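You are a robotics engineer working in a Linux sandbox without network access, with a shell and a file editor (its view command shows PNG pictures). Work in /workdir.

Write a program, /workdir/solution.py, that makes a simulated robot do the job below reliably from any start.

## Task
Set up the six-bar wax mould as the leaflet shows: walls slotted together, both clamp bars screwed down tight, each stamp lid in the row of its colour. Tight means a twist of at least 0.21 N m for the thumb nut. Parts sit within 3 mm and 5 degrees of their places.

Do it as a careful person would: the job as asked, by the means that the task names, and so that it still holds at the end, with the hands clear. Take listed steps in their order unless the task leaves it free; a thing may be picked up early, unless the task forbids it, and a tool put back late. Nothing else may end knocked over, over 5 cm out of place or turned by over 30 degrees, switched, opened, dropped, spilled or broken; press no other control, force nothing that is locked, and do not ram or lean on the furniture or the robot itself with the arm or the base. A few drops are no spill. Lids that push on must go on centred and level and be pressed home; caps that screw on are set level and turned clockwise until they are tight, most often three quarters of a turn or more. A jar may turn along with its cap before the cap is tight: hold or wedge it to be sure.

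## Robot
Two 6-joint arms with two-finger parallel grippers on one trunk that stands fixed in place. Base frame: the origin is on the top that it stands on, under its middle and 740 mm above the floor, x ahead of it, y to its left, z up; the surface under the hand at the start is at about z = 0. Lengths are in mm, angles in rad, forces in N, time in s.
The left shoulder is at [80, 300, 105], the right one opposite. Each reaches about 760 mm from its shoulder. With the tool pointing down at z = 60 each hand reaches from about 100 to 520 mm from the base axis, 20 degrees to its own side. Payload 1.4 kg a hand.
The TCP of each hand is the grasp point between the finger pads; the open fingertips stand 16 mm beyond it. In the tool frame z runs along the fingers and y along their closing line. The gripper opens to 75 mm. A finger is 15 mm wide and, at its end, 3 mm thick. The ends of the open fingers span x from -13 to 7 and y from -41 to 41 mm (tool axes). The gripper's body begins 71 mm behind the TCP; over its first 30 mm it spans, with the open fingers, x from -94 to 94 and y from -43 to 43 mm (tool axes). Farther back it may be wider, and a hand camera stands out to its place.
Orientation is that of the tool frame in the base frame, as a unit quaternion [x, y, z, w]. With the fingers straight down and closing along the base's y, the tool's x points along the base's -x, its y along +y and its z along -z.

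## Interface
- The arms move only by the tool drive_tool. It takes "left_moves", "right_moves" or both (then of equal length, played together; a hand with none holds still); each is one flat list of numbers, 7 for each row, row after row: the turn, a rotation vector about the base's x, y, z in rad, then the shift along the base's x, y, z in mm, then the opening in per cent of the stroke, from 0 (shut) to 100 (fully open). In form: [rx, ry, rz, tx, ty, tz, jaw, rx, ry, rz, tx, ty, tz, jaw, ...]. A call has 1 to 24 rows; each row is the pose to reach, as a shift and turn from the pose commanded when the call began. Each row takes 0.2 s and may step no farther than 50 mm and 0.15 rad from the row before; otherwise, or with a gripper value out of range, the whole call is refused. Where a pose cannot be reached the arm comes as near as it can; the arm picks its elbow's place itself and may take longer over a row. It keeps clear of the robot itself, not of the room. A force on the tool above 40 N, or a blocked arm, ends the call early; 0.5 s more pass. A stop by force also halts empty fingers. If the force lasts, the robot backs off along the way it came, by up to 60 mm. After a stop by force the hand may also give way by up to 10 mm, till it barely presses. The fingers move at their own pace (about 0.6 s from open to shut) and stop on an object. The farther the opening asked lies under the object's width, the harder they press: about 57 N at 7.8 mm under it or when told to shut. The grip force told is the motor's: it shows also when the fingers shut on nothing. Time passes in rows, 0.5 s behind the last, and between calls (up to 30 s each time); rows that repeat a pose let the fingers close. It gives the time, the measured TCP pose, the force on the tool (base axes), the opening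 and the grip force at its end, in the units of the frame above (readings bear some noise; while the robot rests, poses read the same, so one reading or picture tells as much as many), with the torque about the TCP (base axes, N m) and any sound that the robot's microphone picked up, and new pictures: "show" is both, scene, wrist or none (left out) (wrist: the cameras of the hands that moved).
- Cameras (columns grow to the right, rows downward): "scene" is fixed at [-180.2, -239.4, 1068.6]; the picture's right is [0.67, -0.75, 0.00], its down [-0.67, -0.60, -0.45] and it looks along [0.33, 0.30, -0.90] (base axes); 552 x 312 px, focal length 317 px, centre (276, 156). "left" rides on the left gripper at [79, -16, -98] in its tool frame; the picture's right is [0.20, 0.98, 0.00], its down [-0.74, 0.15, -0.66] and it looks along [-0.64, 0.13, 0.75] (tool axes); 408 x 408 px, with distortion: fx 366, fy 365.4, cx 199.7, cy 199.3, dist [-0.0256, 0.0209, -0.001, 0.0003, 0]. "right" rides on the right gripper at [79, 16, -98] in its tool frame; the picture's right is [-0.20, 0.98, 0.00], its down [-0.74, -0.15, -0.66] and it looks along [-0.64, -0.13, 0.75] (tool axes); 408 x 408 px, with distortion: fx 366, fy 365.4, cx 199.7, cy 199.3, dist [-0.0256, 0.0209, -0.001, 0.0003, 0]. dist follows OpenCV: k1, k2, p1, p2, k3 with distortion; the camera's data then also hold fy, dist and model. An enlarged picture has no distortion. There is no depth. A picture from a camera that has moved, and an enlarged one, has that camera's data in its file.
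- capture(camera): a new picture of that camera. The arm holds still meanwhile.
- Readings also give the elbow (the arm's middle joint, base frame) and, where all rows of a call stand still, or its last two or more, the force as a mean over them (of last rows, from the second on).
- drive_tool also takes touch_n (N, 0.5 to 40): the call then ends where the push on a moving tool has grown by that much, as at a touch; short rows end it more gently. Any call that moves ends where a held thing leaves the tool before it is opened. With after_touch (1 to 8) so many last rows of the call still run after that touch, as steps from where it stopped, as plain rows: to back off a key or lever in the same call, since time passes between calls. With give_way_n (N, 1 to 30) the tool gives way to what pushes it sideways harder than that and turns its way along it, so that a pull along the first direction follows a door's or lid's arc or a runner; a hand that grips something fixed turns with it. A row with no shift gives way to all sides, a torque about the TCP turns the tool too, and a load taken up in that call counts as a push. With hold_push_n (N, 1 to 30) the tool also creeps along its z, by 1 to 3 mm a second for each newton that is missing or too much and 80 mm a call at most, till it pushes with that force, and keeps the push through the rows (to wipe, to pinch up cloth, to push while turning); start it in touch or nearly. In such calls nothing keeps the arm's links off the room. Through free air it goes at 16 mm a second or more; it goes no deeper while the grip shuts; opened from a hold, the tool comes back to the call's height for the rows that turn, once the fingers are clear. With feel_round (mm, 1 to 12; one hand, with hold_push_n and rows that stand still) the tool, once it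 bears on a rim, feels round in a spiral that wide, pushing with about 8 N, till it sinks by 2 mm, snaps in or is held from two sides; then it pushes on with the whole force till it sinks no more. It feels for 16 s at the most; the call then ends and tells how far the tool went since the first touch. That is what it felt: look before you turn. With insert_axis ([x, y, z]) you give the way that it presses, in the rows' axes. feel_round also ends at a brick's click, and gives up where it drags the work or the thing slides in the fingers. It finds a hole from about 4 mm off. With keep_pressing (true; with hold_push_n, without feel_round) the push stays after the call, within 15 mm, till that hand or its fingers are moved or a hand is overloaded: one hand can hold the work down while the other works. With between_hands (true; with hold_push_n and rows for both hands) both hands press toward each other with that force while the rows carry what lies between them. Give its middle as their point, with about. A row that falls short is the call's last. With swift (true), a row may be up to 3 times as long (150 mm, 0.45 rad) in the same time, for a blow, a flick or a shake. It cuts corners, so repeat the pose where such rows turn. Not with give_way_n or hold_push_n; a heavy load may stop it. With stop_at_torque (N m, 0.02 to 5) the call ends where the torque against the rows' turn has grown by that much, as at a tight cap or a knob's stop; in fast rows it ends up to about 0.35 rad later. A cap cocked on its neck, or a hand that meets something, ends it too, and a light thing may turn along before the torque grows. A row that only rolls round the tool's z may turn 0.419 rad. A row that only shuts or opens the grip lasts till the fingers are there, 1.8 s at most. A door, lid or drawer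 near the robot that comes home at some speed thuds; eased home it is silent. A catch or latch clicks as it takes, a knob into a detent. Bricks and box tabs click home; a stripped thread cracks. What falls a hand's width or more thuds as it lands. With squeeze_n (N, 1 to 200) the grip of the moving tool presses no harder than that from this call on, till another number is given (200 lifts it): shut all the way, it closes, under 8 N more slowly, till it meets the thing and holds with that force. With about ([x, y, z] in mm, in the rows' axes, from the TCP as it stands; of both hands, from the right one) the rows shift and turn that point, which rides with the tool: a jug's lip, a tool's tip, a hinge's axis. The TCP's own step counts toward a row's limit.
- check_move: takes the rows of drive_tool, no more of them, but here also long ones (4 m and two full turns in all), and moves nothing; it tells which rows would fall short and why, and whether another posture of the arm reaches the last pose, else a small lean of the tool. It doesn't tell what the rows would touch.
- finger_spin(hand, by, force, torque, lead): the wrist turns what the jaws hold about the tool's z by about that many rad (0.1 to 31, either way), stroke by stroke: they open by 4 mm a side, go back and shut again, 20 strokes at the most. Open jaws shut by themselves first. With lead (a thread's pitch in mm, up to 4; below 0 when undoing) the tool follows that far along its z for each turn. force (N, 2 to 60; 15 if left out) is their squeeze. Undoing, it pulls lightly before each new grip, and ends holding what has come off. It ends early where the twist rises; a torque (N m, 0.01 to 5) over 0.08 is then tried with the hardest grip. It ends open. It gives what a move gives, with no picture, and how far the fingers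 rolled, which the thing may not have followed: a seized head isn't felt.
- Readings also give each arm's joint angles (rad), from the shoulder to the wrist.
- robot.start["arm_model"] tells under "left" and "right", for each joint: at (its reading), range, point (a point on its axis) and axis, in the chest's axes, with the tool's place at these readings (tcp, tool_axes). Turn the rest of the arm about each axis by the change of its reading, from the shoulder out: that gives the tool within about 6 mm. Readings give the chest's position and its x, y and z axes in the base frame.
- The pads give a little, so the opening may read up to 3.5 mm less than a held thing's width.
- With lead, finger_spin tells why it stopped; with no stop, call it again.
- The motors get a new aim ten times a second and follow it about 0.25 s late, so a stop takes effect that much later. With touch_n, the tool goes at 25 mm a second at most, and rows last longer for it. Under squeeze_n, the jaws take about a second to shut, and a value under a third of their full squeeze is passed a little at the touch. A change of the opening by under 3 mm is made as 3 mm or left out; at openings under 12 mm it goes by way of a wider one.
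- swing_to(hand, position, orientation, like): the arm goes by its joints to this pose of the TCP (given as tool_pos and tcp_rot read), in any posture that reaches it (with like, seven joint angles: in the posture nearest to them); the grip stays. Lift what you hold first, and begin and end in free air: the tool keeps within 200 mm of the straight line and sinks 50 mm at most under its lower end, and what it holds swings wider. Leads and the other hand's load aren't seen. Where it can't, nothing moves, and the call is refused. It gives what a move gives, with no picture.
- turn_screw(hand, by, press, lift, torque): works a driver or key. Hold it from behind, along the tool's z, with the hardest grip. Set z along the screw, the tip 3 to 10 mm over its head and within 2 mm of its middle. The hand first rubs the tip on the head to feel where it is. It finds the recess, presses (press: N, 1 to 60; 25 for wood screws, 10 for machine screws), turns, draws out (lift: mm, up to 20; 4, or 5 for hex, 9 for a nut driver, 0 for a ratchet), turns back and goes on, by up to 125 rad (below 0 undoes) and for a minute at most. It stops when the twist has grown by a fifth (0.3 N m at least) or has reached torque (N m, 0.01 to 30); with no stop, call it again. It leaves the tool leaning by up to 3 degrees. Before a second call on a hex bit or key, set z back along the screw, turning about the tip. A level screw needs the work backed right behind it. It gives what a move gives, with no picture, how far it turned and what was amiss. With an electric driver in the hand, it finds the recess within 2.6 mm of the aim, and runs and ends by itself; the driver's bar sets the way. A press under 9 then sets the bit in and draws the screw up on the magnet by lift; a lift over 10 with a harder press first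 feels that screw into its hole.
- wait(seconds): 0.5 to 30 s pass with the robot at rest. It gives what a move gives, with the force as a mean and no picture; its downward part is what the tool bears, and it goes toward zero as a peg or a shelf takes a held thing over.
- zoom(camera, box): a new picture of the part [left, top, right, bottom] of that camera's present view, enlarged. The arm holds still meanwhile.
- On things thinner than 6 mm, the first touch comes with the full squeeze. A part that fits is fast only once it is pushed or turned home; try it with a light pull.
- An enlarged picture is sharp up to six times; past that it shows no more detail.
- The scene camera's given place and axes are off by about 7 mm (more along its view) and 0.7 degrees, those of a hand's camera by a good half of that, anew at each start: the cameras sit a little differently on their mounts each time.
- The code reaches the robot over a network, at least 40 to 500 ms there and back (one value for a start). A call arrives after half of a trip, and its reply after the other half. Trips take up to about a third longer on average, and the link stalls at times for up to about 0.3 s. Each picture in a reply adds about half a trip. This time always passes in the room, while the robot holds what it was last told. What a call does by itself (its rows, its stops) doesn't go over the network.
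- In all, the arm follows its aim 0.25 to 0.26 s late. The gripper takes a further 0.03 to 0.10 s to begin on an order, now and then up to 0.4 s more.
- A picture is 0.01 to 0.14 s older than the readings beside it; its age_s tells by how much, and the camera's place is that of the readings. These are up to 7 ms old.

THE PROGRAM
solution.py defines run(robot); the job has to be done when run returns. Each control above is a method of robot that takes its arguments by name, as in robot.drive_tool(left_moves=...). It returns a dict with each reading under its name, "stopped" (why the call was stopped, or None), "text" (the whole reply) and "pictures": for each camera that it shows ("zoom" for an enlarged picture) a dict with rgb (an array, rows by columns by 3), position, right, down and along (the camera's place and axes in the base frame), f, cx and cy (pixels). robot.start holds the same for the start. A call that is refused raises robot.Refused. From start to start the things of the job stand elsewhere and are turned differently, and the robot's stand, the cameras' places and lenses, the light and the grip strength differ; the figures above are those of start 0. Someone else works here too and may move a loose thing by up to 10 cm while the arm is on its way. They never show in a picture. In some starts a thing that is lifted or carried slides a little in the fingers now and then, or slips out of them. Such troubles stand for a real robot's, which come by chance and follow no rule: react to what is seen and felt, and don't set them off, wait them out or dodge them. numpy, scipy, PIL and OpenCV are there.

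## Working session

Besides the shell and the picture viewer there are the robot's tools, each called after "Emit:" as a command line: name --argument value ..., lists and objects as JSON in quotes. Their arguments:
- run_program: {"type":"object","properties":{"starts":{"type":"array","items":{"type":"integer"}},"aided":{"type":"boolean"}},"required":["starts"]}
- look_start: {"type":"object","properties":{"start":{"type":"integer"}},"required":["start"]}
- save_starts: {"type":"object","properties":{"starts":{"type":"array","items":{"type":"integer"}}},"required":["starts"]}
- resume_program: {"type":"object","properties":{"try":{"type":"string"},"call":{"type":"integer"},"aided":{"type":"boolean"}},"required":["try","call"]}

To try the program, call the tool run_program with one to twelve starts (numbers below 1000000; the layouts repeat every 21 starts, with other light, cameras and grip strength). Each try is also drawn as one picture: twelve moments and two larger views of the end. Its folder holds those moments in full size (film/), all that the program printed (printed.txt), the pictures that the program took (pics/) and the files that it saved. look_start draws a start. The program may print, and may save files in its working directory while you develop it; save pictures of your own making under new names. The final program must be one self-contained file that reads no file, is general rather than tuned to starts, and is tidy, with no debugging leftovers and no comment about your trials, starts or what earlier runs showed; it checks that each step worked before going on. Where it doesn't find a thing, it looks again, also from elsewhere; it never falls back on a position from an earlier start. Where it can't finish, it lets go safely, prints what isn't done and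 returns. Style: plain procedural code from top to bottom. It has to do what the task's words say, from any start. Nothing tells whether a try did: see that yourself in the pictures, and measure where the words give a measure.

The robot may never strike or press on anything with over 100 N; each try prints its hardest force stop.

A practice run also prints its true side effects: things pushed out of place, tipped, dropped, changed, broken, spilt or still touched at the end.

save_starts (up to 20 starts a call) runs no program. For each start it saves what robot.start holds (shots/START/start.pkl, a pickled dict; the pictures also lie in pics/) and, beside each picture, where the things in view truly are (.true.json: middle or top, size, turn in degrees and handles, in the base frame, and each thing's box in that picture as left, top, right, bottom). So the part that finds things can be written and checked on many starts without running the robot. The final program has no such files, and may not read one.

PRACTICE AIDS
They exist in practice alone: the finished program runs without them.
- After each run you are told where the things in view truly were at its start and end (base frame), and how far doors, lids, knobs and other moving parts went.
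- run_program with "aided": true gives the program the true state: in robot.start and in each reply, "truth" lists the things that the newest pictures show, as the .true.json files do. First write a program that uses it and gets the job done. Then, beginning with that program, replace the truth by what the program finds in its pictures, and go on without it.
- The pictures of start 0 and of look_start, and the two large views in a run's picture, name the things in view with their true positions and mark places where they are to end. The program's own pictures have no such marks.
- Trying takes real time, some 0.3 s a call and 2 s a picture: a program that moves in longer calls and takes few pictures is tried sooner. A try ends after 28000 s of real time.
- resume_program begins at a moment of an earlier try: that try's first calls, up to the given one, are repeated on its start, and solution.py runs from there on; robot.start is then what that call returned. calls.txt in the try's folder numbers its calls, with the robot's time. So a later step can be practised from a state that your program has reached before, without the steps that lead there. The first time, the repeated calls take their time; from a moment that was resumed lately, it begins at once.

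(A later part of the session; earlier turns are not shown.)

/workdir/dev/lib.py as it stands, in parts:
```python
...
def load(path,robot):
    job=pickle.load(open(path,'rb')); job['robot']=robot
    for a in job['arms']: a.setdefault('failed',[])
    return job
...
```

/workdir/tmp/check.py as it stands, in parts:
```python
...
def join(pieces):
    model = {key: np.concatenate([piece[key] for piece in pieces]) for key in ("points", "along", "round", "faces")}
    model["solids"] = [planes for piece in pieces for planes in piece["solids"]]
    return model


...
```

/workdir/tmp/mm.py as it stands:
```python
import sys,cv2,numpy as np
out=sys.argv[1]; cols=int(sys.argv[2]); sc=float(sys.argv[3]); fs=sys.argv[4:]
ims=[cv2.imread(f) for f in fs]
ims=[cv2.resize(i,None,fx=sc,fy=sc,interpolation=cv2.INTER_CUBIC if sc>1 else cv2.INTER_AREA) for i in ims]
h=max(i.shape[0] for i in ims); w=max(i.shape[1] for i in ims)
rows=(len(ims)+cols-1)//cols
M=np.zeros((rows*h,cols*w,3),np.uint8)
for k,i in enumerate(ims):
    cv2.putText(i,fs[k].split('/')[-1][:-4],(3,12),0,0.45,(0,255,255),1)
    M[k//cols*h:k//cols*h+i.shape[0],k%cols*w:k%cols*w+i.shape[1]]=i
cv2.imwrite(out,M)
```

Emit:
run_program --starts '[858313,352599,494479,951293,898418,730524,40956,641865,343794,894212,72424,216929]'

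```text
start 858313: the program ran to its end; ended at 2904 s after 1918 calls; force stops 0; side effects: none; picture: runs/074_start858313/film.png
truly, at the start (base frame, mm): long mould wall middle [376.0, 212.0, 21.0], turned 0.0 degrees; long mould wall middle [376.0, 248.0, 21.0], turned 0.0 degrees; long mould wall middle [376.0, 284.0, 21.0], turned 0.0 degrees; short mould wall middle [376.0, 320.0, 18.0], turned 0.0 degrees; short mould wall middle [376.0, 356.0, 18.0], turned 0.0 degrees; short mould wall middle [304.0, 490.0, 14.0], turned -155.0 degrees; short mould wall middle [376.0, 428.0, 18.0], turned 0.0 degrees; clamp bar middle [113.0, 40.0, 6.0], turned 97.0 degrees; clamp bar middle [225.0, 31.0, 6.0], turned -88.0 degrees; stamp lid middle [485.0, -266.0, 16.0], turned -89.0 degrees; stamp lid middle [441.0, -428.0, 16.0], turned 63.0 degrees; stamp lid middle [221.0, -476.0, 16.0], turned 85.0 degrees; stamp lid middle [175.0, -173.0, 16.0], turned -11.0 degrees; stamp lid middle [405.0, -294.0, 16.0], turned -95.0 degrees; stamp lid middle [582.0, -349.0, 16.0], turned 72.0 degrees; thumb nut middle [230.0, -260.0, 9.0], turned -27.0 degrees
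truly, at the end (base frame, mm): long mould wall middle [464.0, 0.0, 27.0], turned -90.0 degrees; long mould wall middle [338.0, 0.0, 27.0], turned -90.0 degrees; long mould wall middle [401.0, 0.0, 27.0], turned -90.0 degrees; short mould wall middle [401.0, 46.0, 30.0], turned 0.0 degrees; short mould wall middle [402.0, 136.0, 30.0], turned 0.0 degrees; short mould wall middle [401.0, -44.0, 30.0], turned 180.0 degrees; short mould wall middle [401.0, -134.0, 30.0], turned 0.0 degrees; clamp bar middle [479.0, 1.0, 44.0], turned 90.0 degrees; clamp bar middle [323.0, 1.0, 44.0], turned -90.0 degrees; stamp lid middle [432.0, 91.0, 54.0], turned 90.0 degrees; stamp lid middle [370.0, 0.0, 54.0], turned 90.0 degrees; stamp lid middle [432.0, 0.0, 54.0], turned -90.0 degrees; stamp lid middle [432.0, -90.0, 54.0], turned 90.0 degrees; stamp lid middle [370.0, -89.0, 54.0], turned 90.0 degrees; thumb nut middle [479.0, 0.0, 59.0], turned 60.0 degrees; thumb nut middle [323.0, 0.0, 59.0], turned 91.0 degrees
The mould is set up.

start 352599: the program ran to its end; ended at 2335 s after 1767 calls; force stops 0; side effects: none; picture: runs/074_start352599/film.png
truly, at the start (base frame, mm): long mould wall middle [376.0, 212.0, 21.0], turned 0.0 degrees; long mould wall middle [376.0, 248.0, 21.0], turned 0.0 degrees; long mould wall middle [376.0, 284.0, 21.0], turned 0.0 degrees; short mould wall middle [376.0, 320.0, 18.0], turned 0.0 degrees; short mould wall middle [147.0, 155.0, 14.0], turned 73.0 degrees; short mould wall middle [376.0, 392.0, 18.0], turned 0.0 degrees; short mould wall middle [376.0, 428.0, 18.0], turned 0.0 degrees; clamp bar middle [215.0, 22.0, 6.0], turned -90.0 degrees; clamp bar middle [262.0, 8.0, 6.0], turned -91.0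 degrees; stamp lid middle [283.0, -416.0, 16.0], turned -177.0 degrees; stamp lid middle [162.0, -383.0, 16.0], turned -173.0 degrees; stamp lid middle [520.0, -389.0, 16.0], turned -75.0 degrees; stamp lid middle [257.0, -214.0, 16.0], turned -41.0 degrees; stamp lid middle [379.0, -235.0, 16.0], turned -88.0 degrees; stamp lid middle [529.0, -273.0, 16.0], turned 91.0 degrees; thumb nut middle [58.0, -173.0, 9.0], turned -145.0 degrees
truly, at the end (base frame, mm): long mould wall middle [464.0, 0.0, 27.0], turned -90.0 degrees; long mould wall middle [338.0, 0.0, 27.0], turned -90.0 degrees; long mould wall middle [401.0, 0.0, 27.0], turned -90.0 degrees; short mould wall middle [401.0, -44.0, 30.0], turned 0.0 degrees; short mould wall middle [401.0, -135.0, 30.0], turned 0.0 degrees; short mould wall middle [402.0, 46.0, 30.0], turned 0.0 degrees; short mould wall middle [401.0, 136.0, 30.0], turned 0.0 degrees; clamp bar middle [479.0, 0.0, 44.0], turned -90.0 degrees; clamp bar middle [323.0, 1.0, 44.0], turned -90.0 degrees; stamp lid middle [432.0, 90.0, 54.0], turned -90.0 degrees; stamp lid middle [369.0, 90.0, 54.0], turned 90.0 degrees; stamp lid middle [369.0, 0.0, 54.0], turned -90.0 degrees; stamp lid middle [432.0, 0.0, 54.0], turned -90.0 degrees; stamp lid middle [432.0, -90.0, 54.0], turned 90.0 degrees; stamp lid middle [369.0, -90.0, 54.0], turned -90.0 degrees; thumb nut middle [323.0, 0.0, 59.0], turned -112.0 degrees
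The mould is set up.

start 494479: the program ran to its end; ended at 2130 s after 2084 calls; force stops 0; side effects: none; picture: runs/074_start494479/film.png
truly, at the start (base frame, mm): long mould wall middle [326.0, 362.0, 21.0], turned 0.0 degrees; long mould wall middle [326.0, 398.0, 21.0], turned 0.0 degrees; long mould wall middle [326.0, 434.0, 21.0], turned 0.0 degrees; short mould wall middle [326.0, 470.0, 18.0], turned 0.0 degrees; short mould wall middle [326.0, 506.0, 18.0], turned 0.0 degrees; short mould wall middle [326.0, 542.0, 18.0], turned 0.0 degrees; short mould wall middle [170.0, 633.0, 14.0], turned -143.0 degrees; clamp bar middle [148.0, 162.0, 6.0], turned -86.0 degrees; clamp bar middle [205.0, 172.0, 6.0], turned -90.0 degrees; stamp lid middle [458.0, -129.0, 16.0], turned 146.0 degrees; stamp lid middle [37.0, -125.0, 16.0], turned 135.0 degrees; stamp lid middle [333.0, -358.0, 16.0], turned -166.0 degrees; stamp lid middle [336.0, -100.0, 16.0], turned 179.0 degrees; stamp lid middle [199.0, -122.0, 16.0], turned -151.0 degrees; stamp lid middle [467.0, -300.0, 16.0], turned 15.0 degrees; thumb nut middle [32.0, 155.0, 9.0], turned 104.0 degrees
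truly, at the end (base frame, mm): long mould wall middle [414.0, 150.0, 27.0], turned -90.0 degrees; long mould wall middle [351.0, 150.0, 27.0], turned -90.0 degrees; long mould wall middle [288.0, 150.0, 27.0], turned -90.0 degrees; short mould wall middle [352.0, 15.0, 30.0], turned 0.0 degrees; short mould wall middle [352.0, 105.0, 30.0], turned 0.0 degrees; short mould wall middle [352.0, 285.0, 30.0], turned 0.0 degrees; short mould wall middle [352.0, 195.0, 30.0], turned -180.0 degrees; clamp bar middle [273.0, 150.0, 44.0], turned 90.0 degrees; clamp bar middle [429.0, 151.0, 44.0], turned 90.0 degrees; stamp lid middle [320.0, 240.0, 54.0], turned 91.0 degrees; stamp lid middle [383.0, 239.0, 54.0], turned -90.0 degrees; stamp lid middle [320.0, 150.0, 54.0], turned -90.0 degrees; stamp lid middle [383.0, 150.0, 54.0], turned -90.0 degrees; stamp lid middle [383.0, 60.0, 54.0], turned 90.0 degrees; stamp lid middle [320.0, 59.0, 54.0], turned 90.0 degrees; thumb nut middle [273.0, 150.0, 58.0], turned -101.0 degrees
The mould is set up.

start 951293: the program ran to its end; ended at 3072 s after 1542 calls; force stops 0; side effects: none; picture: runs/074_start951293/film.png
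truly, at the start (base frame, mm): long mould wall middle [376.0, 212.0, 21.0], turned 0.0 degrees; long mould wall middle [376.0, 248.0, 21.0], turned 0.0 degrees; long mould wall middle [376.0, 284.0, 21.0], turned 0.0 degrees; short mould wall middle [376.0, 320.0, 18.0], turned 0.0 degrees; short mould wall middle [376.0, 356.0, 18.0], turned 0.0 degrees; short mould wall middle [376.0, 392.0, 18.0], turned 0.0 degrees; short mould wall middle [291.0, 487.0, 14.0], turned 173.0 degrees; clamp bar middle [178.0, 141.0, 6.0], turned 95.0 degrees; clamp bar middle [261.0, -6.0, 6.0], turned -90.0 degrees; stamp lid middle [476.0, -250.0, 16.0], turned -95.0 degrees; stamp lid middle [156.0, -64.0, 16.0], turned 161.0 degrees; stamp lid middle [380.0, -244.0, 16.0], turned -88.0 degrees; stamp lid middle [389.0, -409.0, 16.0], turned -35.0 degrees; stamp lid middle [277.0, -247.0, 16.0], turned -94.0 degrees; stamp lid middle [545.0, -364.0, 16.0], turned -90.0 degrees; thumb nut middle [76.0, 40.0, 9.0], turned -178.0 degrees
truly, at the end (base frame, mm): long mould wall middle [464.0, 0.0, 27.0], turned -90.0 degrees; long mould wall middle [338.0, 0.0, 27.0], turned -90.0 degrees; long mould wall middle [401.0, 0.0, 27.0], turned -90.0 degrees; short mould wall middle [401.0, -44.0, 30.0], turned 0.0 degrees; short mould wall middle [401.0, 46.0, 30.0], turned 0.0 degrees; short mould wall middle [401.0, 136.0, 30.0], turned 0.0 degrees; short mould wall middle [401.0, -135.0, 30.0], turned -180.0 degrees; clamp bar middle [479.0, 0.0, 44.0], turned 90.0 degrees; clamp bar middle [323.0, 0.0, 44.0], turned -90.0 degrees; stamp lid middle [369.0, 91.0, 54.0], turned 90.0 degrees; stamp lid middle [432.0, 91.0, 54.0], turned -90.0 degrees; stamp lid middle [432.0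, 0.0, 54.0], turned 90.0 degrees; stamp lid middle [369.0, 0.0, 54.0], turned -90.0 degrees; stamp lid middle [432.0, -90.0, 54.0], turned -90.0 degrees; stamp lid middle [369.0, -90.0, 54.0], turned 90.0 degrees; thumb nut middle [323.0, 0.0, 59.0], turned 65.0 degrees
The mould is set up.

start 898418: the program ran to its end; ended at 2094 s after 1948 calls; force stops 0; side effects: none; picture: runs/074_start898418/film.png
truly, at the start (base frame, mm): long mould wall middle [276.0, 212.0, 21.0], turned 0.0 degrees; long mould wall middle [276.0, 248.0, 21.0], turned 0.0 degrees; long mould wall middle [276.0, 284.0, 21.0], turned 0.0 degrees; short mould wall middle [276.0, 320.0, 18.0], turned 0.0 degrees; short mould wall middle [276.0, 356.0, 18.0], turned 0.0 degrees; short mould wall middle [276.0, 392.0, 18.0], turned 0.0 degrees; short mould wall middle [212.0, 485.0, 14.0], turned 21.0 degrees; clamp bar middle [87.0, -3.0, 6.0], turned -83.0 degrees; clamp bar middle [156.0, 19.0, 6.0], turned -87.0 degrees; stamp lid middle [398.0, -229.0, 16.0], turned -91.0 degrees; stamp lid middle [200.0, -515.0, 16.0], turned -153.0 degrees; stamp lid middle [366.0, -356.0, 16.0], turned -167.0 degrees; stamp lid middle [219.0, -411.0, 16.0], turned -161.0 degrees; stamp lid middle [320.0, -229.0, 16.0], turned -86.0 degrees; stamp lid middle [540.0, -401.0, 16.0], turned 68.0 degrees; thumb nut middle [-2.0, -168.0, 9.0], turned 110.0 degrees
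truly, at the end (base frame, mm): long mould wall middle [301.0, 0.0, 27.0], turned -90.0 degrees; long mould wall middle [364.0, 0.0, 27.0], turned -90.0 degrees; long mould wall middle [238.0, 0.0, 27.0], turned -90.0 degrees; short mould wall middle [302.0, -45.0, 30.0], turned 0.0 degrees; short mould wall middle [302.0, 45.0, 30.0], turned 0.0 degrees; short mould wall middle [302.0, 135.0, 30.0], turned 0.0 degrees; short mould wall middle [302.0, -135.0, 30.0], turned 180.0 degrees; clamp bar middle [223.0, 1.0, 44.0], turned -90.0 degrees; clamp bar middle [379.0, 1.0, 44.0], turned -90.0 degrees; stamp lid middle [333.0, 90.0, 54.0], turned 90.0 degrees; stamp lid middle [333.0, 0.0, 54.0], turned 90.0 degrees; stamp lid middle [270.0, 0.0, 54.0], turned 90.0 degrees; stamp lid middle [332.0, -90.0, 54.0], turned -90.0 degrees; stamp lid middle [269.0, -90.0, 54.0], turned -90.0 degrees
The mould is set up.

start 730524: the program ran to its end; ended at 2698 s after 1611 calls; force stops 0; side effects: none; picture: runs/074_start730524/film.png
truly, at the start (base frame, mm): long mould wall middle [376.0, 512.0, 21.0], turned 0.0 degrees; long mould wall middle [376.0, 548.0, 21.0], turned 0.0 degrees; long mould wall middle [376.0, 584.0, 21.0], turned 0.0 degrees; short mould wall middle [376.0, 620.0, 18.0], turned 0.0 degrees; short mould wall middle [464.0, 842.0, 14.0], turned 131.0 degrees; short mould wall middle [376.0, 692.0, 18.0], turned 0.0 degrees; short mould wall middle [376.0, 728.0, 18.0], turned 0.0 degrees; clamp bar middle [126.0, 467.0, 6.0], turned -175.0 degrees; clamp bar middle [254.0, 237.0, 6.0], turned 95.0 degrees; stamp lid middle [511.0, -16.0, 16.0], turned 6.0 degrees; stamp lid middle [231.0, -161.0, 16.0],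 turned -156.0 degrees; stamp lid middle [353.0, -154.0, 16.0], turned -73.0 degrees; stamp lid middle [230.0, -13.0, 16.0], turned -38.0 degrees; stamp lid middle [134.0, 126.0, 16.0], turned -109.0 degrees; thumb nut middle [339.0, 25.0, 9.0], turned 130.0 degrees; thumb nut middle [147.0, 308.0, 9.0], turned -126.0 degrees
truly, at the end (base frame, mm): long mould wall middle [464.0, 300.0, 27.0], turned -90.0 degrees; long mould wall middle [401.0, 300.0, 27.0], turned -90.0 degrees; long mould wall middle [338.0, 300.0, 27.0], turned -90.0 degrees; short mould wall middle [400.0, 165.0, 30.0], turned 0.0 degrees; short mould wall middle [401.0, 435.0, 30.0], turned 180.0 degrees; short mould wall middle [401.0, 255.0, 30.0], turned 0.0 degrees; short mould wall middle [401.0, 345.0, 30.0], turned 0.0 degrees; clamp bar middle [323.0, 300.0, 44.0], turned -90.0 degrees; clamp bar middle [479.0, 299.0, 44.0], turned -90.0 degrees; stamp lid middle [369.0, 390.0, 54.0], turned 90.0 degrees; stamp lid middle [433.0, 390.0, 54.0], turned -90.0 degrees; stamp lid middle [369.0, 300.0, 54.0], turned -90.0 degrees; stamp lid middle [432.0, 300.0, 54.0], turned -90.0 degrees; stamp lid middle [432.0, 210.0, 54.0], turned 90.0 degrees; stamp lid middle [369.0, 211.0, 54.0], turned -90.0 degrees; thumb nut middle [479.0, 300.0, 59.0], turned 45.0 degrees
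The mould is set up.

start 40956: the program ran to its end; ended at 2265 s after 1388 calls; force stops 0; side effects: none; picture: runs/074_start40956/film.png
truly, at the start (base frame, mm): long mould wall middle [376.0, 212.0, 21.0], turned 0.0 degrees; long mould wall middle [376.0, 248.0, 21.0], turned 0.0 degrees; long mould wall middle [376.0, 284.0, 21.0], turned 0.0 degrees; short mould wall middle [376.0, 320.0, 18.0], turned 0.0 degrees; short mould wall middle [347.0, 509.0, 14.0], turned -138.0 degrees; short mould wall middle [376.0, 392.0, 18.0], turned 0.0 degrees; short mould wall middle [376.0, 428.0, 18.0], turned 0.0 degrees; clamp bar middle [165.0, 72.0, 6.0], turned -91.0 degrees; clamp bar middle [228.0, 6.0, 6.0], turned -90.0 degrees; stamp lid middle [466.0, -245.0, 16.0], turned -1.0 degrees; stamp lid middle [283.0, -368.0, 16.0], turned 67.0 degrees; stamp lid middle [384.0, -402.0, 16.0], turned -93.0 degrees; stamp lid middle [356.0, -240.0, 16.0], turned 86.0 degrees; stamp lid middle [129.0, -172.0, 16.0], turned -5.0 degrees; stamp lid middle [667.0, -392.0, 16.0], turned 141.0 degrees; thumb nut middle [224.0, -252.0, 9.0], turned 108.0 degrees
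truly, at the end (base frame, mm): long mould wall middle [464.0, 0.0, 27.0], turned -90.0 degrees; long mould wall middle [338.0, 0.0, 27.0], turned -90.0 degrees; long mould wall middle [401.0, 0.0, 27.0], turned -90.0 degrees; short mould wall middle [400.0, -45.0, 30.0], turned 0.0 degrees; short mould wall middle [401.0, 135.0, 30.0], turned 180.0 degrees; short mould wall middle [400.0, 45.0, 30.0], turned 0.0 degrees; short mould wall middle [400.0, -135.0, 30.0], turned 0.0 degrees; clamp bar middle [323.0, -1.0, 44.0], turned -90.0 degrees; clamp bar middle [479.0, 0.0, 44.0], turned -90.0 degrees; stamp lid middle [432.0, 90.0, 54.0], turned 90.0 degrees; stamp lid middle [369.0, 90.0, 54.0], turned -90.0 degrees; stamp lid middle [432.0, -89.0, 54.0], turned 91.0 degrees; stamp lid middle [369.0, -90.0, 54.0], turned -90.0 degrees
The mould is set up.

start 641865: the program ran to its end; ended at 3830 s after 1884 calls; force stops 0; side effects: none; picture: runs/074_start641865/film.png
truly, at the start (base frame, mm): long mould wall middle [376.0, 412.0, 21.0], turned 0.0 degrees; long mould wall middle [376.0, 448.0, 21.0], turned 0.0 degrees; long mould wall middle [376.0, 484.0, 21.0], turned 0.0 degrees; short mould wall middle [195.0, 479.0, 14.0], turned 90.0 degrees; short mould wall middle [524.0, 248.0, 14.0], turned -86.0 degrees; short mould wall middle [376.0, 592.0, 18.0], turned 0.0 degrees; short mould wall middle [425.0, 728.0, 14.0], turned -38.0 degrees; clamp bar middle [207.0, 194.0, 6.0], turned -92.0 degrees; clamp bar middle [254.0, 187.0, 6.0], turned -90.0 degrees; stamp lid middle [465.0, -47.0, 16.0], turned -87.0 degrees; stamp lid middle [120.0, 108.0, 16.0], turned -74.0 degrees; stamp lid middle [308.0, -273.0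, 16.0], turned 102.0 degrees; stamp lid middle [71.0, -137.0, 16.0], turned -152.0 degrees; stamp lid middle [339.0, -57.0, 16.0], turned -62.0 degrees; stamp lid middle [576.0, -173.0, 16.0], turned -131.0 degrees; thumb nut middle [417.0, -143.0, 9.0], turned 167.0 degrees
truly, at the end (base frame, mm): long mould wall middle [464.0, 200.0, 27.0], turned 90.0 degrees; long mould wall middle [401.0, 200.0, 27.0], turned -90.0 degrees; long mould wall middle [338.0, 200.0, 27.0], turned -90.0 degrees; short mould wall middle [401.0, 65.0, 30.0], turned 0.0 degrees; short mould wall middle [401.0, 245.0, 30.0], turned 180.0 degrees; short mould wall middle [401.0, 155.0, 30.0], turned 0.0 degrees; short mould wall middle [402.0, 335.0, 30.0], turned -180.0 degrees; clamp bar middle [479.0, 201.0, 44.0], turned 90.0 degrees; clamp bar middle [323.0, 199.0, 44.0], turned -90.0 degrees; stamp lid middle [465.0, -47.0, 16.0], turned -87.0 degrees; stamp lid middle [120.0, 108.0, 16.0], turned -74.0 degrees; stamp lid middle [71.0, -137.0, 16.0], turned -152.0 degrees; stamp lid middle [339.0, -57.0, 16.0], turned -62.0 degrees; stamp lid middle [576.0, -173.0, 16.0], turned -131.0 degrees; thumb nut middle [406.0, -145.0, 12.0], turned 148.0 degrees; thumb nut middle [479.0, 200.0, 58.0], turned -14.0 degrees
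Not in place: 1 x nut, 6 x lid

start 343794: the program ran to its end; ended at 2266 s after 1210 calls; force stops 0; side effects: none; picture: runs/074_start343794/film.png
truly, at the start (base frame, mm): long mould wall middle [376.0, 412.0, 21.0], turned 0.0 degrees; long mould wall middle [376.0, 448.0, 21.0], turned 0.0 degrees; long mould wall middle [376.0, 484.0, 21.0], turned 0.0 degrees; short mould wall middle [437.0, 698.0, 14.0], turned 168.0 degrees; short mould wall middle [376.0, 556.0, 18.0], turned 0.0 degrees; short mould wall middle [376.0, 592.0, 18.0], turned 0.0 degrees; short mould wall middle [376.0, 628.0, 18.0], turned 0.0 degrees; clamp bar middle [206.0, 195.0, 6.0], turned -91.0 degrees; clamp bar middle [261.0, 136.0, 6.0], turned -87.0 degrees; stamp lid middle [501.0, -60.0, 16.0], turned -110.0 degrees; stamp lid middle [197.0, -259.0, 16.0], turned -112.0 degrees; stamp lid middle [374.0, -191.0, 16.0], turned -105.0 degrees; stamp lid middle [193.0, -129.0, 16.0], turned -148.0 degrees; stamp lid middle [362.0, -41.0, 16.0], turned -111.0 degrees; stamp lid middle [540.0, -205.0, 16.0], turned 159.0 degrees; thumb nut middle [199.0, -28.0, 9.0], turned -54.0 degrees
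truly, at the end (base frame, mm): long mould wall middle [464.0, 200.0, 27.0], turned -90.0 degrees; long mould wall middle [401.0, 200.0, 27.0], turned -90.0 degrees; long mould wall middle [338.0, 200.0, 27.0], turned -90.0 degrees; short mould wall middle [402.0, 335.0, 30.0], turned -180.0 degrees; short mould wall middle [402.0, 65.0, 30.0], turned 0.0 degrees; short mould wall middle [402.0, 155.0, 30.0], turned 0.0 degrees; short mould wall middle [402.0, 245.0, 30.0], turned 0.0 degrees; clamp bar middle [479.0, 200.0, 44.0], turned -90.0 degrees; clamp bar middle [323.0, 200.0, 44.0], turned -90.0 degrees; stamp lid middle [433.0, 290.0, 54.0], turned -90.0 degrees; stamp lid middle [370.0, 290.0, 54.0], turned -90.0 degrees; stamp lid middle [370.0, 200.0, 54.0], turned -89.0 degrees; stamp lid middle [433.0, 201.0, 54.0], turned -90.0 degrees; stamp lid middle [433.0, 110.0, 54.0], turned -90.0 degrees; stamp lid middle [369.0, 109.0, 54.0], turned -90.0 degrees; thumb nut middle [479.0, 200.0, 58.0], turned 3.0 degrees
The mould is set up.

start 894212: the program ran to its end; ended at 2018 s after 1605 calls; force stops 0; side effects: none; picture: runs/074_start894212/film.png
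truly, at the start (base frame, mm): long mould wall middle [376.0, 212.0, 21.0], turned 0.0 degrees; long mould wall middle [376.0, 248.0, 21.0], turned 0.0 degrees; long mould wall middle [376.0, 284.0, 21.0], turned 0.0 degrees; short mould wall middle [346.0, 503.0, 14.0], turned -144.0 degrees; short mould wall middle [376.0, 356.0, 18.0], turned 0.0 degrees; short mould wall middle [376.0, 392.0, 18.0], turned 0.0 degrees; short mould wall middle [376.0, 428.0, 18.0], turned 0.0 degrees; clamp bar middle [109.0, 67.0, 6.0], turned -98.0 degrees; clamp bar middle [221.0, -10.0, 6.0], turned -103.0 degrees; stamp lid middle [498.0, -257.0, 16.0], turned -98.0 degrees; stamp lid middle [244.0, -432.0, 16.0], turned 156.0 degrees; stamp lid middle [486.0, -500.0, 16.0], turned -20.0 degrees; stamp lid middle [254.0, -243.0, 16.0], turned 14.0 degrees; stamp lid middle [407.0, -236.0, 16.0], turned -82.0 degrees; stamp lid middle [368.0, -369.0, 16.0], turned -42.0 degrees; thumb nut middle [235.0, -318.0, 9.0], turned 122.0 degrees
truly, at the end (base frame, mm): long mould wall middle [464.0, 0.0, 27.0], turned -90.0 degrees; long mould wall middle [338.0, 0.0, 27.0], turned -90.0 degrees; long mould wall middle [401.0, 0.0, 27.0], turned -90.0 degrees; short mould wall middle [401.0, 135.0, 30.0], turned 180.0 degrees; short mould wall middle [401.0, 45.0, 30.0], turned 0.0 degrees; clamp bar middle [323.0, 0.0, 44.0], turned -90.0 degrees; clamp bar middle [479.0, 0.0, 44.0], turned -90.0 degrees; stamp lid middle [432.0, 90.0, 54.0], turned -90.0 degrees; stamp lid middle [369.0, 90.0, 54.0], turned 90.0 degrees; stamp lid middle [369.0, 1.0, 54.0], turned -90.0 degrees; stamp lid middle [432.0, 1.0, 54.0], turned -90.0 degrees; stamp lid middle [433.0, -90.0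, 54.0], turned -90.0 degrees; thumb nut middle [479.0, 0.0, 58.0], turned 73.0 degrees
The mould is set up.

start 72424: the program ran to its end; ended at 2416 s after 2100 calls; force stops 0; side effects: none; picture: runs/074_start72424/film.png
truly, at the start (base frame, mm): long mould wall middle [376.0, 212.0, 21.0], turned 0.0 degrees; long mould wall middle [376.0, 248.0, 21.0], turned 0.0 degrees; long mould wall middle [376.0, 284.0, 21.0], turned 0.0 degrees; short mould wall middle [376.0, 320.0, 18.0], turned 0.0 degrees; short mould wall middle [376.0, 356.0, 18.0], turned 0.0 degrees; short mould wall middle [376.0, 392.0, 18.0], turned 0.0 degrees; short mould wall middle [303.0, 477.0, 14.0], turned 0.0 degrees; clamp bar middle [204.0, 20.0, 6.0], turned -105.0 degrees; clamp bar middle [130.0, -180.0, 6.0], turned 177.0 degrees; stamp lid middle [640.0, -332.0, 16.0], turned 50.0 degrees; stamp lid middle [181.0, -368.0, 16.0], turned -168.0 degrees; stamp lid middle [399.0, -349.0, 16.0], turned -87.0 degrees; stamp lid middle [267.0, -256.0, 16.0], turned -162.0 degrees; stamp lid middle [429.0, -229.0, 16.0], turned 61.0 degrees; stamp lid middle [410.0, -496.0, 16.0], turned 8.0 degrees; thumb nut middle [130.0, -244.0, 9.0], turned 139.0 degrees
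truly, at the end (base frame, mm): long mould wall middle [464.0, 0.0, 27.0], turned -90.0 degrees; long mould wall middle [338.0, 0.0, 27.0], turned -90.0 degrees; long mould wall middle [401.0, 0.0, 27.0], turned -90.0 degrees; short mould wall middle [401.0, 135.0, 30.0], turned 0.0 degrees; clamp bar middle [479.0, 0.0, 44.0], turned -90.0 degrees; clamp bar middle [323.0, 0.0, 44.0], turned -90.0 degrees; stamp lid middle [432.0, 90.0, 54.0], turned 90.0 degrees; stamp lid middle [369.0, 90.0, 54.0], turned 90.0 degrees; stamp lid middle [369.0, 1.0, 54.0], turned -90.0 degrees; stamp lid middle [432.0, 1.0, 54.0], turned 90.0 degrees; stamp lid middle [433.0, -90.0, 54.0], turned 91.0 degrees; stamp lid middle [369.0, -89.0, 54.0], turned -90.0 degrees; thumb nut middle [479.0, 0.0, 59.0], turned 138.0 degrees; thumb nut middle [323.0, 0.0, 59.0], turned 134.0 degrees
The mould is set up.

start 216929: the program ran to its end; ended at 2113 s after 1590 calls; force stops 0; side effects: none; picture: runs/074_start216929/film.png
truly, at the start (base frame, mm): long mould wall middle [376.0, 212.0, 21.0], turned 0.0 degrees; long mould wall middle [376.0, 248.0, 21.0], turned 0.0 degrees; long mould wall middle [376.0, 284.0, 21.0], turned 0.0 degrees; short mould wall middle [376.0, 320.0, 18.0], turned 0.0 degrees; short mould wall middle [376.0, 356.0, 18.0], turned 0.0 degrees; short mould wall middle [415.0, 508.0, 14.0], turned -141.0 degrees; short mould wall middle [376.0, 428.0, 18.0], turned 0.0 degrees; clamp bar middle [198.0, 11.0, 6.0], turned -91.0 degrees; clamp bar middle [247.0, 4.0, 6.0], turned -89.0 degrees; stamp lid middle [475.0, -258.0, 16.0], turned -91.0 degrees; stamp lid middle [362.0, -360.0, 16.0], turned -4.0 degrees; stamp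 lid middle [203.0, -288.0, 16.0], turned 19.0 degrees; stamp lid middle [309.0, -245.0, 16.0], turned -80.0 degrees; stamp lid middle [393.0, -250.0, 16.0], turned -90.0 degrees; stamp lid middle [501.0, -428.0, 16.0], turned -179.0 degrees; thumb nut middle [128.0, -68.0, 9.0], turned -81.0 degrees
truly, at the end (base frame, mm): long mould wall middle [464.0, 0.0, 27.0], turned -90.0 degrees; long mould wall middle [338.0, 0.0, 27.0], turned -90.0 degrees; long mould wall middle [401.0, 0.0, 27.0], turned -90.0 degrees; short mould wall middle [400.0, -134.0, 30.0], turned -180.0 degrees; short mould wall middle [401.0, 136.0, 30.0], turned 0.0 degrees; clamp bar middle [479.0, 1.0, 44.0], turned -90.0 degrees; clamp bar middle [323.0, 1.0, 44.0], turned -90.0 degrees; stamp lid middle [370.0, 91.0, 54.0], turned -90.0 degrees; stamp lid middle [432.0, 90.0, 54.0], turned 90.0 degrees; stamp lid middle [369.0, 1.0, 54.0], turned 90.0 degrees; stamp lid middle [433.0, 1.0, 54.0], turned -90.0 degrees; stamp lid middle [432.0, -90.0, 54.0], turned -90.0 degrees; stamp lid middle [370.0, -89.0, 54.0], turned -90.0 degrees; thumb nut middle [479.0, 0.0, 59.0], turned -16.0 degrees; thumb nut middle [323.0, 0.0, 59.0], turned 142.0 degrees
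The mould is set up.
```

```bash
cd /workdir; R=runs/074_start641865; ls $R/pics/*.png | wc -l; python3 - <<'E'
import glob,json,re
R='/workdir/runs/074_start641865'
fs=sorted(glob.glob(R+'/pics/*.json'),key=lambda f:int(f.split('/')[-1].split('_')[0]))
print(json.load(open(fs[-1])).keys())
out=[]
for f in fs:
    d=json.load(open(f)); n=f.split('/')[-1][:-5]
    if int(n.split('_')[0])>800: out.append('%s%s'%(n.replace('_left','L').replace('_right','R'),[round(x) for x in d['position']]))
print(' '.join(out[::2]).replace(', ',','))
E
```

```text
459
dict_keys(['position', 'right', 'down', 'along', 'f', 'cx', 'cy', 'fy', 'dist', 'model', 'age_s'])
802L[167,571,345] 810L[186,579,140] 822L[302,286,222] 841L[181,273,232] 849L[156,-111,152] 858L[444,112,212] 980L[290,-58,150] 988L[310,-77,71] 1005L[273,-103,167] 1013R[311,-261,140] 1019R[251,-124,144] 1025R[277,-326,342] 1031R[147,-121,379] 1037R[508,-133,176] 1043R[250,-118,135] 1049R[523,-321,376] 1056R[369,-324,379] 1062R[103,-77,253] 1068R[86,-34,387] 1075R[70,-481,327] 1081R[183,-445,329] 1087R[437,-449,388] 1093R[537,-324,341] 1099R[464,-36,283] 1105R[252,-122,143] 1112R[249,-124,143] 1119L[248,400,387] 1125L[281,669,386] 1131L[474,514,383] 1137L[540,241,385] 1143L[475,152,390] 1149L[361,387,387] 1155L[119,676,388] 1161L[78,746,388] 1167L[222,675,350] 1173L[508,559,351] 1180L[556,310,345] 1186L[441,466,389] 1192L[159,606,400] 1198L[74,520,255] 1205L[84,97,290] 1211L[196,169,339] 1217L[-45,603,399] 1224L[-81,204,337] 1230L[466,79,383] 1238R[249,-123,142] 1244R[485,-205,318] 1251R[530,-83,306] 1257R[528,-330,306] 1263R[278,-408,316] 1269R[95,-93,276] 1275R[248,-40,316] 1281R[311,-261,137] 1287R[282,-231,139] 1294R[470,2,238] 1300R[567,-245,279] 1307R[568,-275,284] 1313R[560,-487,312] 1319R[358,-488,317] 1325R[148,-486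,315] 1331R[10,-522,247] 1338R[43,-112,279] 1344R[323,-328,317] 1350R[448,-122,310] 1357L[517,120,312] 1363L[562,413,316] 1369L[439,654,323] 1375L[157,604,330] 1382L[118,767,334] 1388L[242,782,288] 1394L[444,741,293] 1400L[526,591,266] 1406L[604,427,290] 1412L[400,526,324] 1418L[35,526,330] 1424L[-45,647,333] 1430L[-3,737,318] 1436L[79,805,312] 1442L[241,686,322] 1448L[401,534,315] 1454L[454,363,310] 1460L[528,321,349] 1466L[490,82,315] 1472L[160,80,326] 1480L[106,451,282] 1486L[264,334,291] 1492L[320,444,322] 1498L[76,648,327] 1504L[384,605,285] 1510L[545,364,286] 1519R[245,-79,388] 1525R[251,-123,140] 1531R[302,-314,429] 1537R[493,-245,426] 1543R[379,-110,384] 1549R[322,-208,391] 1555R[200,-173,329] 1563R[12,-563,249] 1569R[179,-451,271] 1575R[82,-37,385] 1582R[341,-398,424] 1588R[498,-382,382] 1595L[454,170,392] 1601L[262,465,435] 1607L[147,456,393] 1613L[156,518,288] 1619L[129,118,340] 1625L[118,78,347] 1632L[56,530,310] 1639L[-26,668,436] 1645L[159,573,436] 1651L[375,571,388] 1657L[372,334,388] 1663L[210,295,386] 1670L[-85,205,338] 1677L[308,544,433] 1683L[278,667,392] 1689L[415,268,381] 1696R[245,-80,347] 1702R[264,-199,141] 1709R[397,-369,349] 1715R[517,-284,341] 1721R[489,-46,337] 1728R[553,-206,347] 1734R[485,-281,337] 1740R[260,-374,275] 1746R[126,-76,342] 1752R[-81,-118,269] 1759R[88,-521,272] 1765R[232,-491,343] 1771R[397,-488,348] 1777R[560,-343,308] 1783R[574,-243,315] 1789R[444,-81,350] 1795R[325,-82,349] 1801R[281,-247,331] 1809L[119,79,348] 1815L[243,410,347] 1821L[437,488,348] 1827L[569,318,336] 1834L[510,158,310] 1840L[517,284,346] 1846L[320,690,348] 1852L[36,645,348] 1858L[30,528,350] 1865L[-41,81,292] 1871L[280,446,357] 1877L[401,522,345] 1883L[489,513,315] 1889L[574,355,318] 1895L[477,38,262] 1901L[239,-2,362] 1907L[84,94,287] 1914L[152,509,286] 1920L[83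,689,350] 1926L[147,801,318] 1932L[114,696,312] 1938L[354,734,311] 1945L[451,636,306] 1951L[279,643,358] 1957L[-45,684,367]
```

```bash
cd /workdir && R=runs/074_start641865; fs=$(ls $R/pics/*.png | sort -V | awk -F/ '{split($NF,a,"_"); if(a[1]>=1005 && a[1]<=1045) print}' | head -20); python3 tmp/mm.py tmp/a.png 5 0.75 $fs
```

```text
(no output)
```

View /workdir/tmp/a.png

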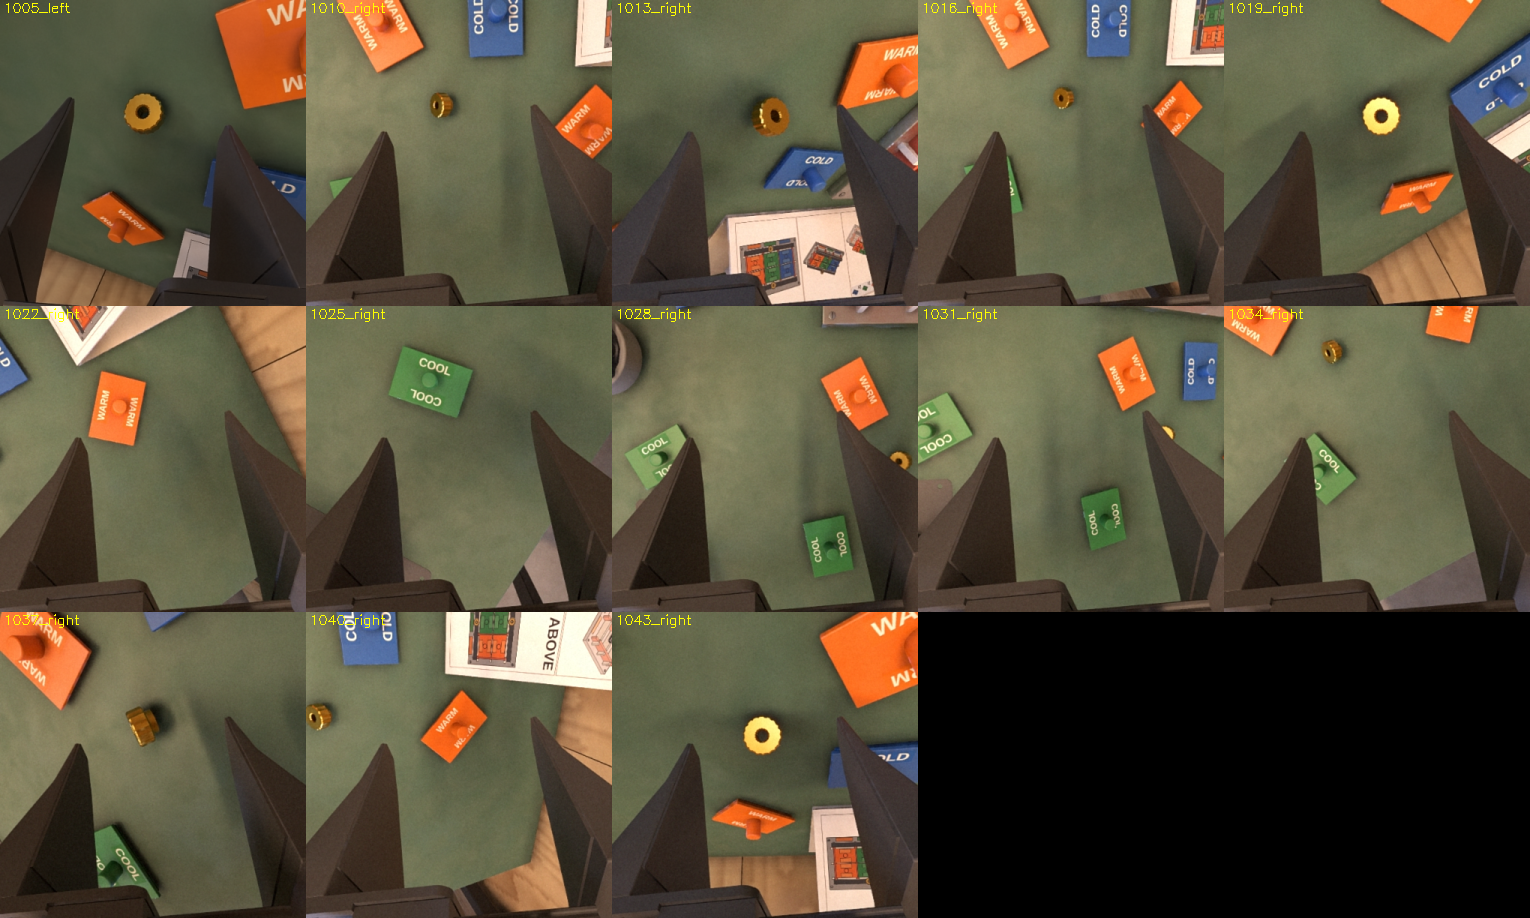

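```bash
cd /workdir && R=runs/074_start641865; fs=$(ls $R/pics/*.png | sort -V | awk -F/ '{split($NF,a,"_"); if(a[1]>=975 && a[1]<=1005) print}' | head -10); python3 tmp/mm.py tmp/a.png 5 0.75 $fs; grep -n "FALLEN\|nut" src/c_models.py src/h_spot.py src/i_survey.py src/j_plan.py src/g_sight.py src/b_fit.py | cut -c1-200
```

```text
src/c_models.py:137:def nut_model():
src/c_models.py:151:          "bar": bar_model(), "nut": nut_model(), "lid": lid_model()}
src/c_models.py:155:FALLEN = {"flat long wall": ("long wall", pose((0, -17, 4), (-np.pi / 2, 0, 0))),
src/c_models.py:157:          "upturned nut": ("nut", pose((0, 0, 17), (np.pi, 0, 0))),
src/c_models.py:158:          "rolled nut": ("nut", pose((-11.6, 0, 13.6), (0, np.pi / 2, 0)))}
src/c_models.py:160:MODELS |= {kind: placed(join([MODELS[part]] + [COLLAR] * (part == "nut")), T) for kind, (part, T) in FALLEN.items()}
src/c_models.py:163:SYMMETRY = dict.fromkeys(MODELS, 180) | dict.fromkeys(FALLEN, 360) | {"nut": 15, "upturned nut": 15}
src/c_models.py:166:WIDTHS = {"long wall": 8.0, "short wall": 8.0, "bar": 20.0, "nut": 27.0, "lid": 17.5,
src/c_models.py:167:          "flat long wall": 34.0, "flat short wall": 28.0, "upturned nut": 27.0, "rolled nut": 27.0}
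src/c_models.py:171:    return FALLEN[kind][0] if kind in FALLEN else kind
src/h_spot.py:15:         "short wall": [("red", "orange")], "bar": [("dark",)], "nut": [("brass", "wood", "light", "orange")],
src/h_spot.py:17:STOCK = {"long wall": 3, "short wall": 4, "bar": 2, "nut": 2, "lid": 6}
src/h_spot.py:60:            "nut": rings((9, 15), (22, 10)), "upturned nut": rings((9, 10), (22, 6)),
src/h_spot.py:61:            "rolled nut": pattern(8, 13, 16, 5),
src/h_spot.py:141:    turn *= {"nut": 0, "upturned nut": 0, "rolled nut": 4}.get(kind, 1)
src/i_survey.py:7:        "nut": (0.6, 0.55, 1.44), "lid": (0.62, 0.5, 1.3),
src/i_survey.py:9:        "upturned nut": (0.6, 0.55, 1.44), "rolled nut": (0.52, 0.6, 1.3)}
src/i_survey.py:151:def check_nut(job, arm, nut):
src/i_survey.py:152:    """Looks closely from the side how a nut lies, and forgets it if it isn't there."""
src/i_survey.py:153:    way = nut["T"][:3, 3] - foot(arm["hand"])
src/i_survey.py:154:    view = view_of(job, arm, nut["T"][:3, 3], (170, 210, 260), np.arctan2(way[1], way[0]))
src/i_survey.py:156:        fits = {kind: fit_part([view], kind, nut["T"], 5) for kind in ("nut", "upturned nut", nut["kind"])}
src/i_survey.py:158:        nut["kind"] = max(fits, key=lambda kind: fits[kind]["met"])
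src/i_survey.py:159:        if fits[nut["kind"]]["met"] < 0.65 or suits(view, nut, fits[nut["kind"]]["T"]) < 0.3:
src/i_survey.py:160:            forget(job, [nut])
src/i_survey.py:171:            if part_of(thing["kind"]) == "nut":
src/i_survey.py:172:                check_nut(job, view["arm"], thing)
src/j_plan.py:5:TIP_HEIGHTS = {"long wall": 12.0, "short wall": 12.0, "bar": 4.5, "nut": 5.5, "lid": 13.5,
src/j_plan.py:6:               "flat long wall": 2.0, "flat short wall": 2.0, "upturned nut": 2.0, "rolled nut": 5.0}
src/j_plan.py:8:              "flat long wall": (20, 70, 90), "flat short wall": (31.5,), "rolled nut": (0,)}
src/j_plan.py:10:BANKS = {"long wall": (15, 25, 33, 40, 46), "short wall": (15, 25, 33, 40, 46), "nut": (5, 10)}
src/j_plan.py:101:    """The efforts of taking the thing; where that is hard, the hand may lean across a nut or a wall on the bench."""
src/j_plan.py:104:    if kind in WALLS and any(other["kind"] in FALLEN for other in job["things"]):
src/j_plan.py:113:            leaning["table"] += bank / (15 * DEG) + RELAY_COST * (kind == "nut")
src/j_plan.py:121:    """The efforts of putting the thing into the mould; a nut needs room to be turned clockwise."""
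src/j_plan.py:124:    opening = WIDTHS[kind] + (10 if kind == "nut" else 4)
src/j_plan.py:126:    if kind == "nut":
src/j_plan.py:133:    """The efforts of setting a fallen nut down a quarter turn nearer to upright; a flat wall is handed over instead."""
src/j_plan.py:138:    rolls = [pose(turn=(0, angle * DEG, 0)) for angle in ((-80,) if kind == "rolled nut" else (-80, 80))]
src/j_plan.py:140:    spots = [spot for hand in HANDS for spot in islice(free_spots(job, dict(thing, kind="nut"), [hand]), 2)]
src/j_plan.py:141:    poses = [T @ roll for spot in spots for T in twins("nut", spot)[::2] for roll in rolls]
src/j_plan.py:187:    puts = righting(job, things[0]) if things[0]["kind"] in FALLEN else putting(job, things[0], goal)
```

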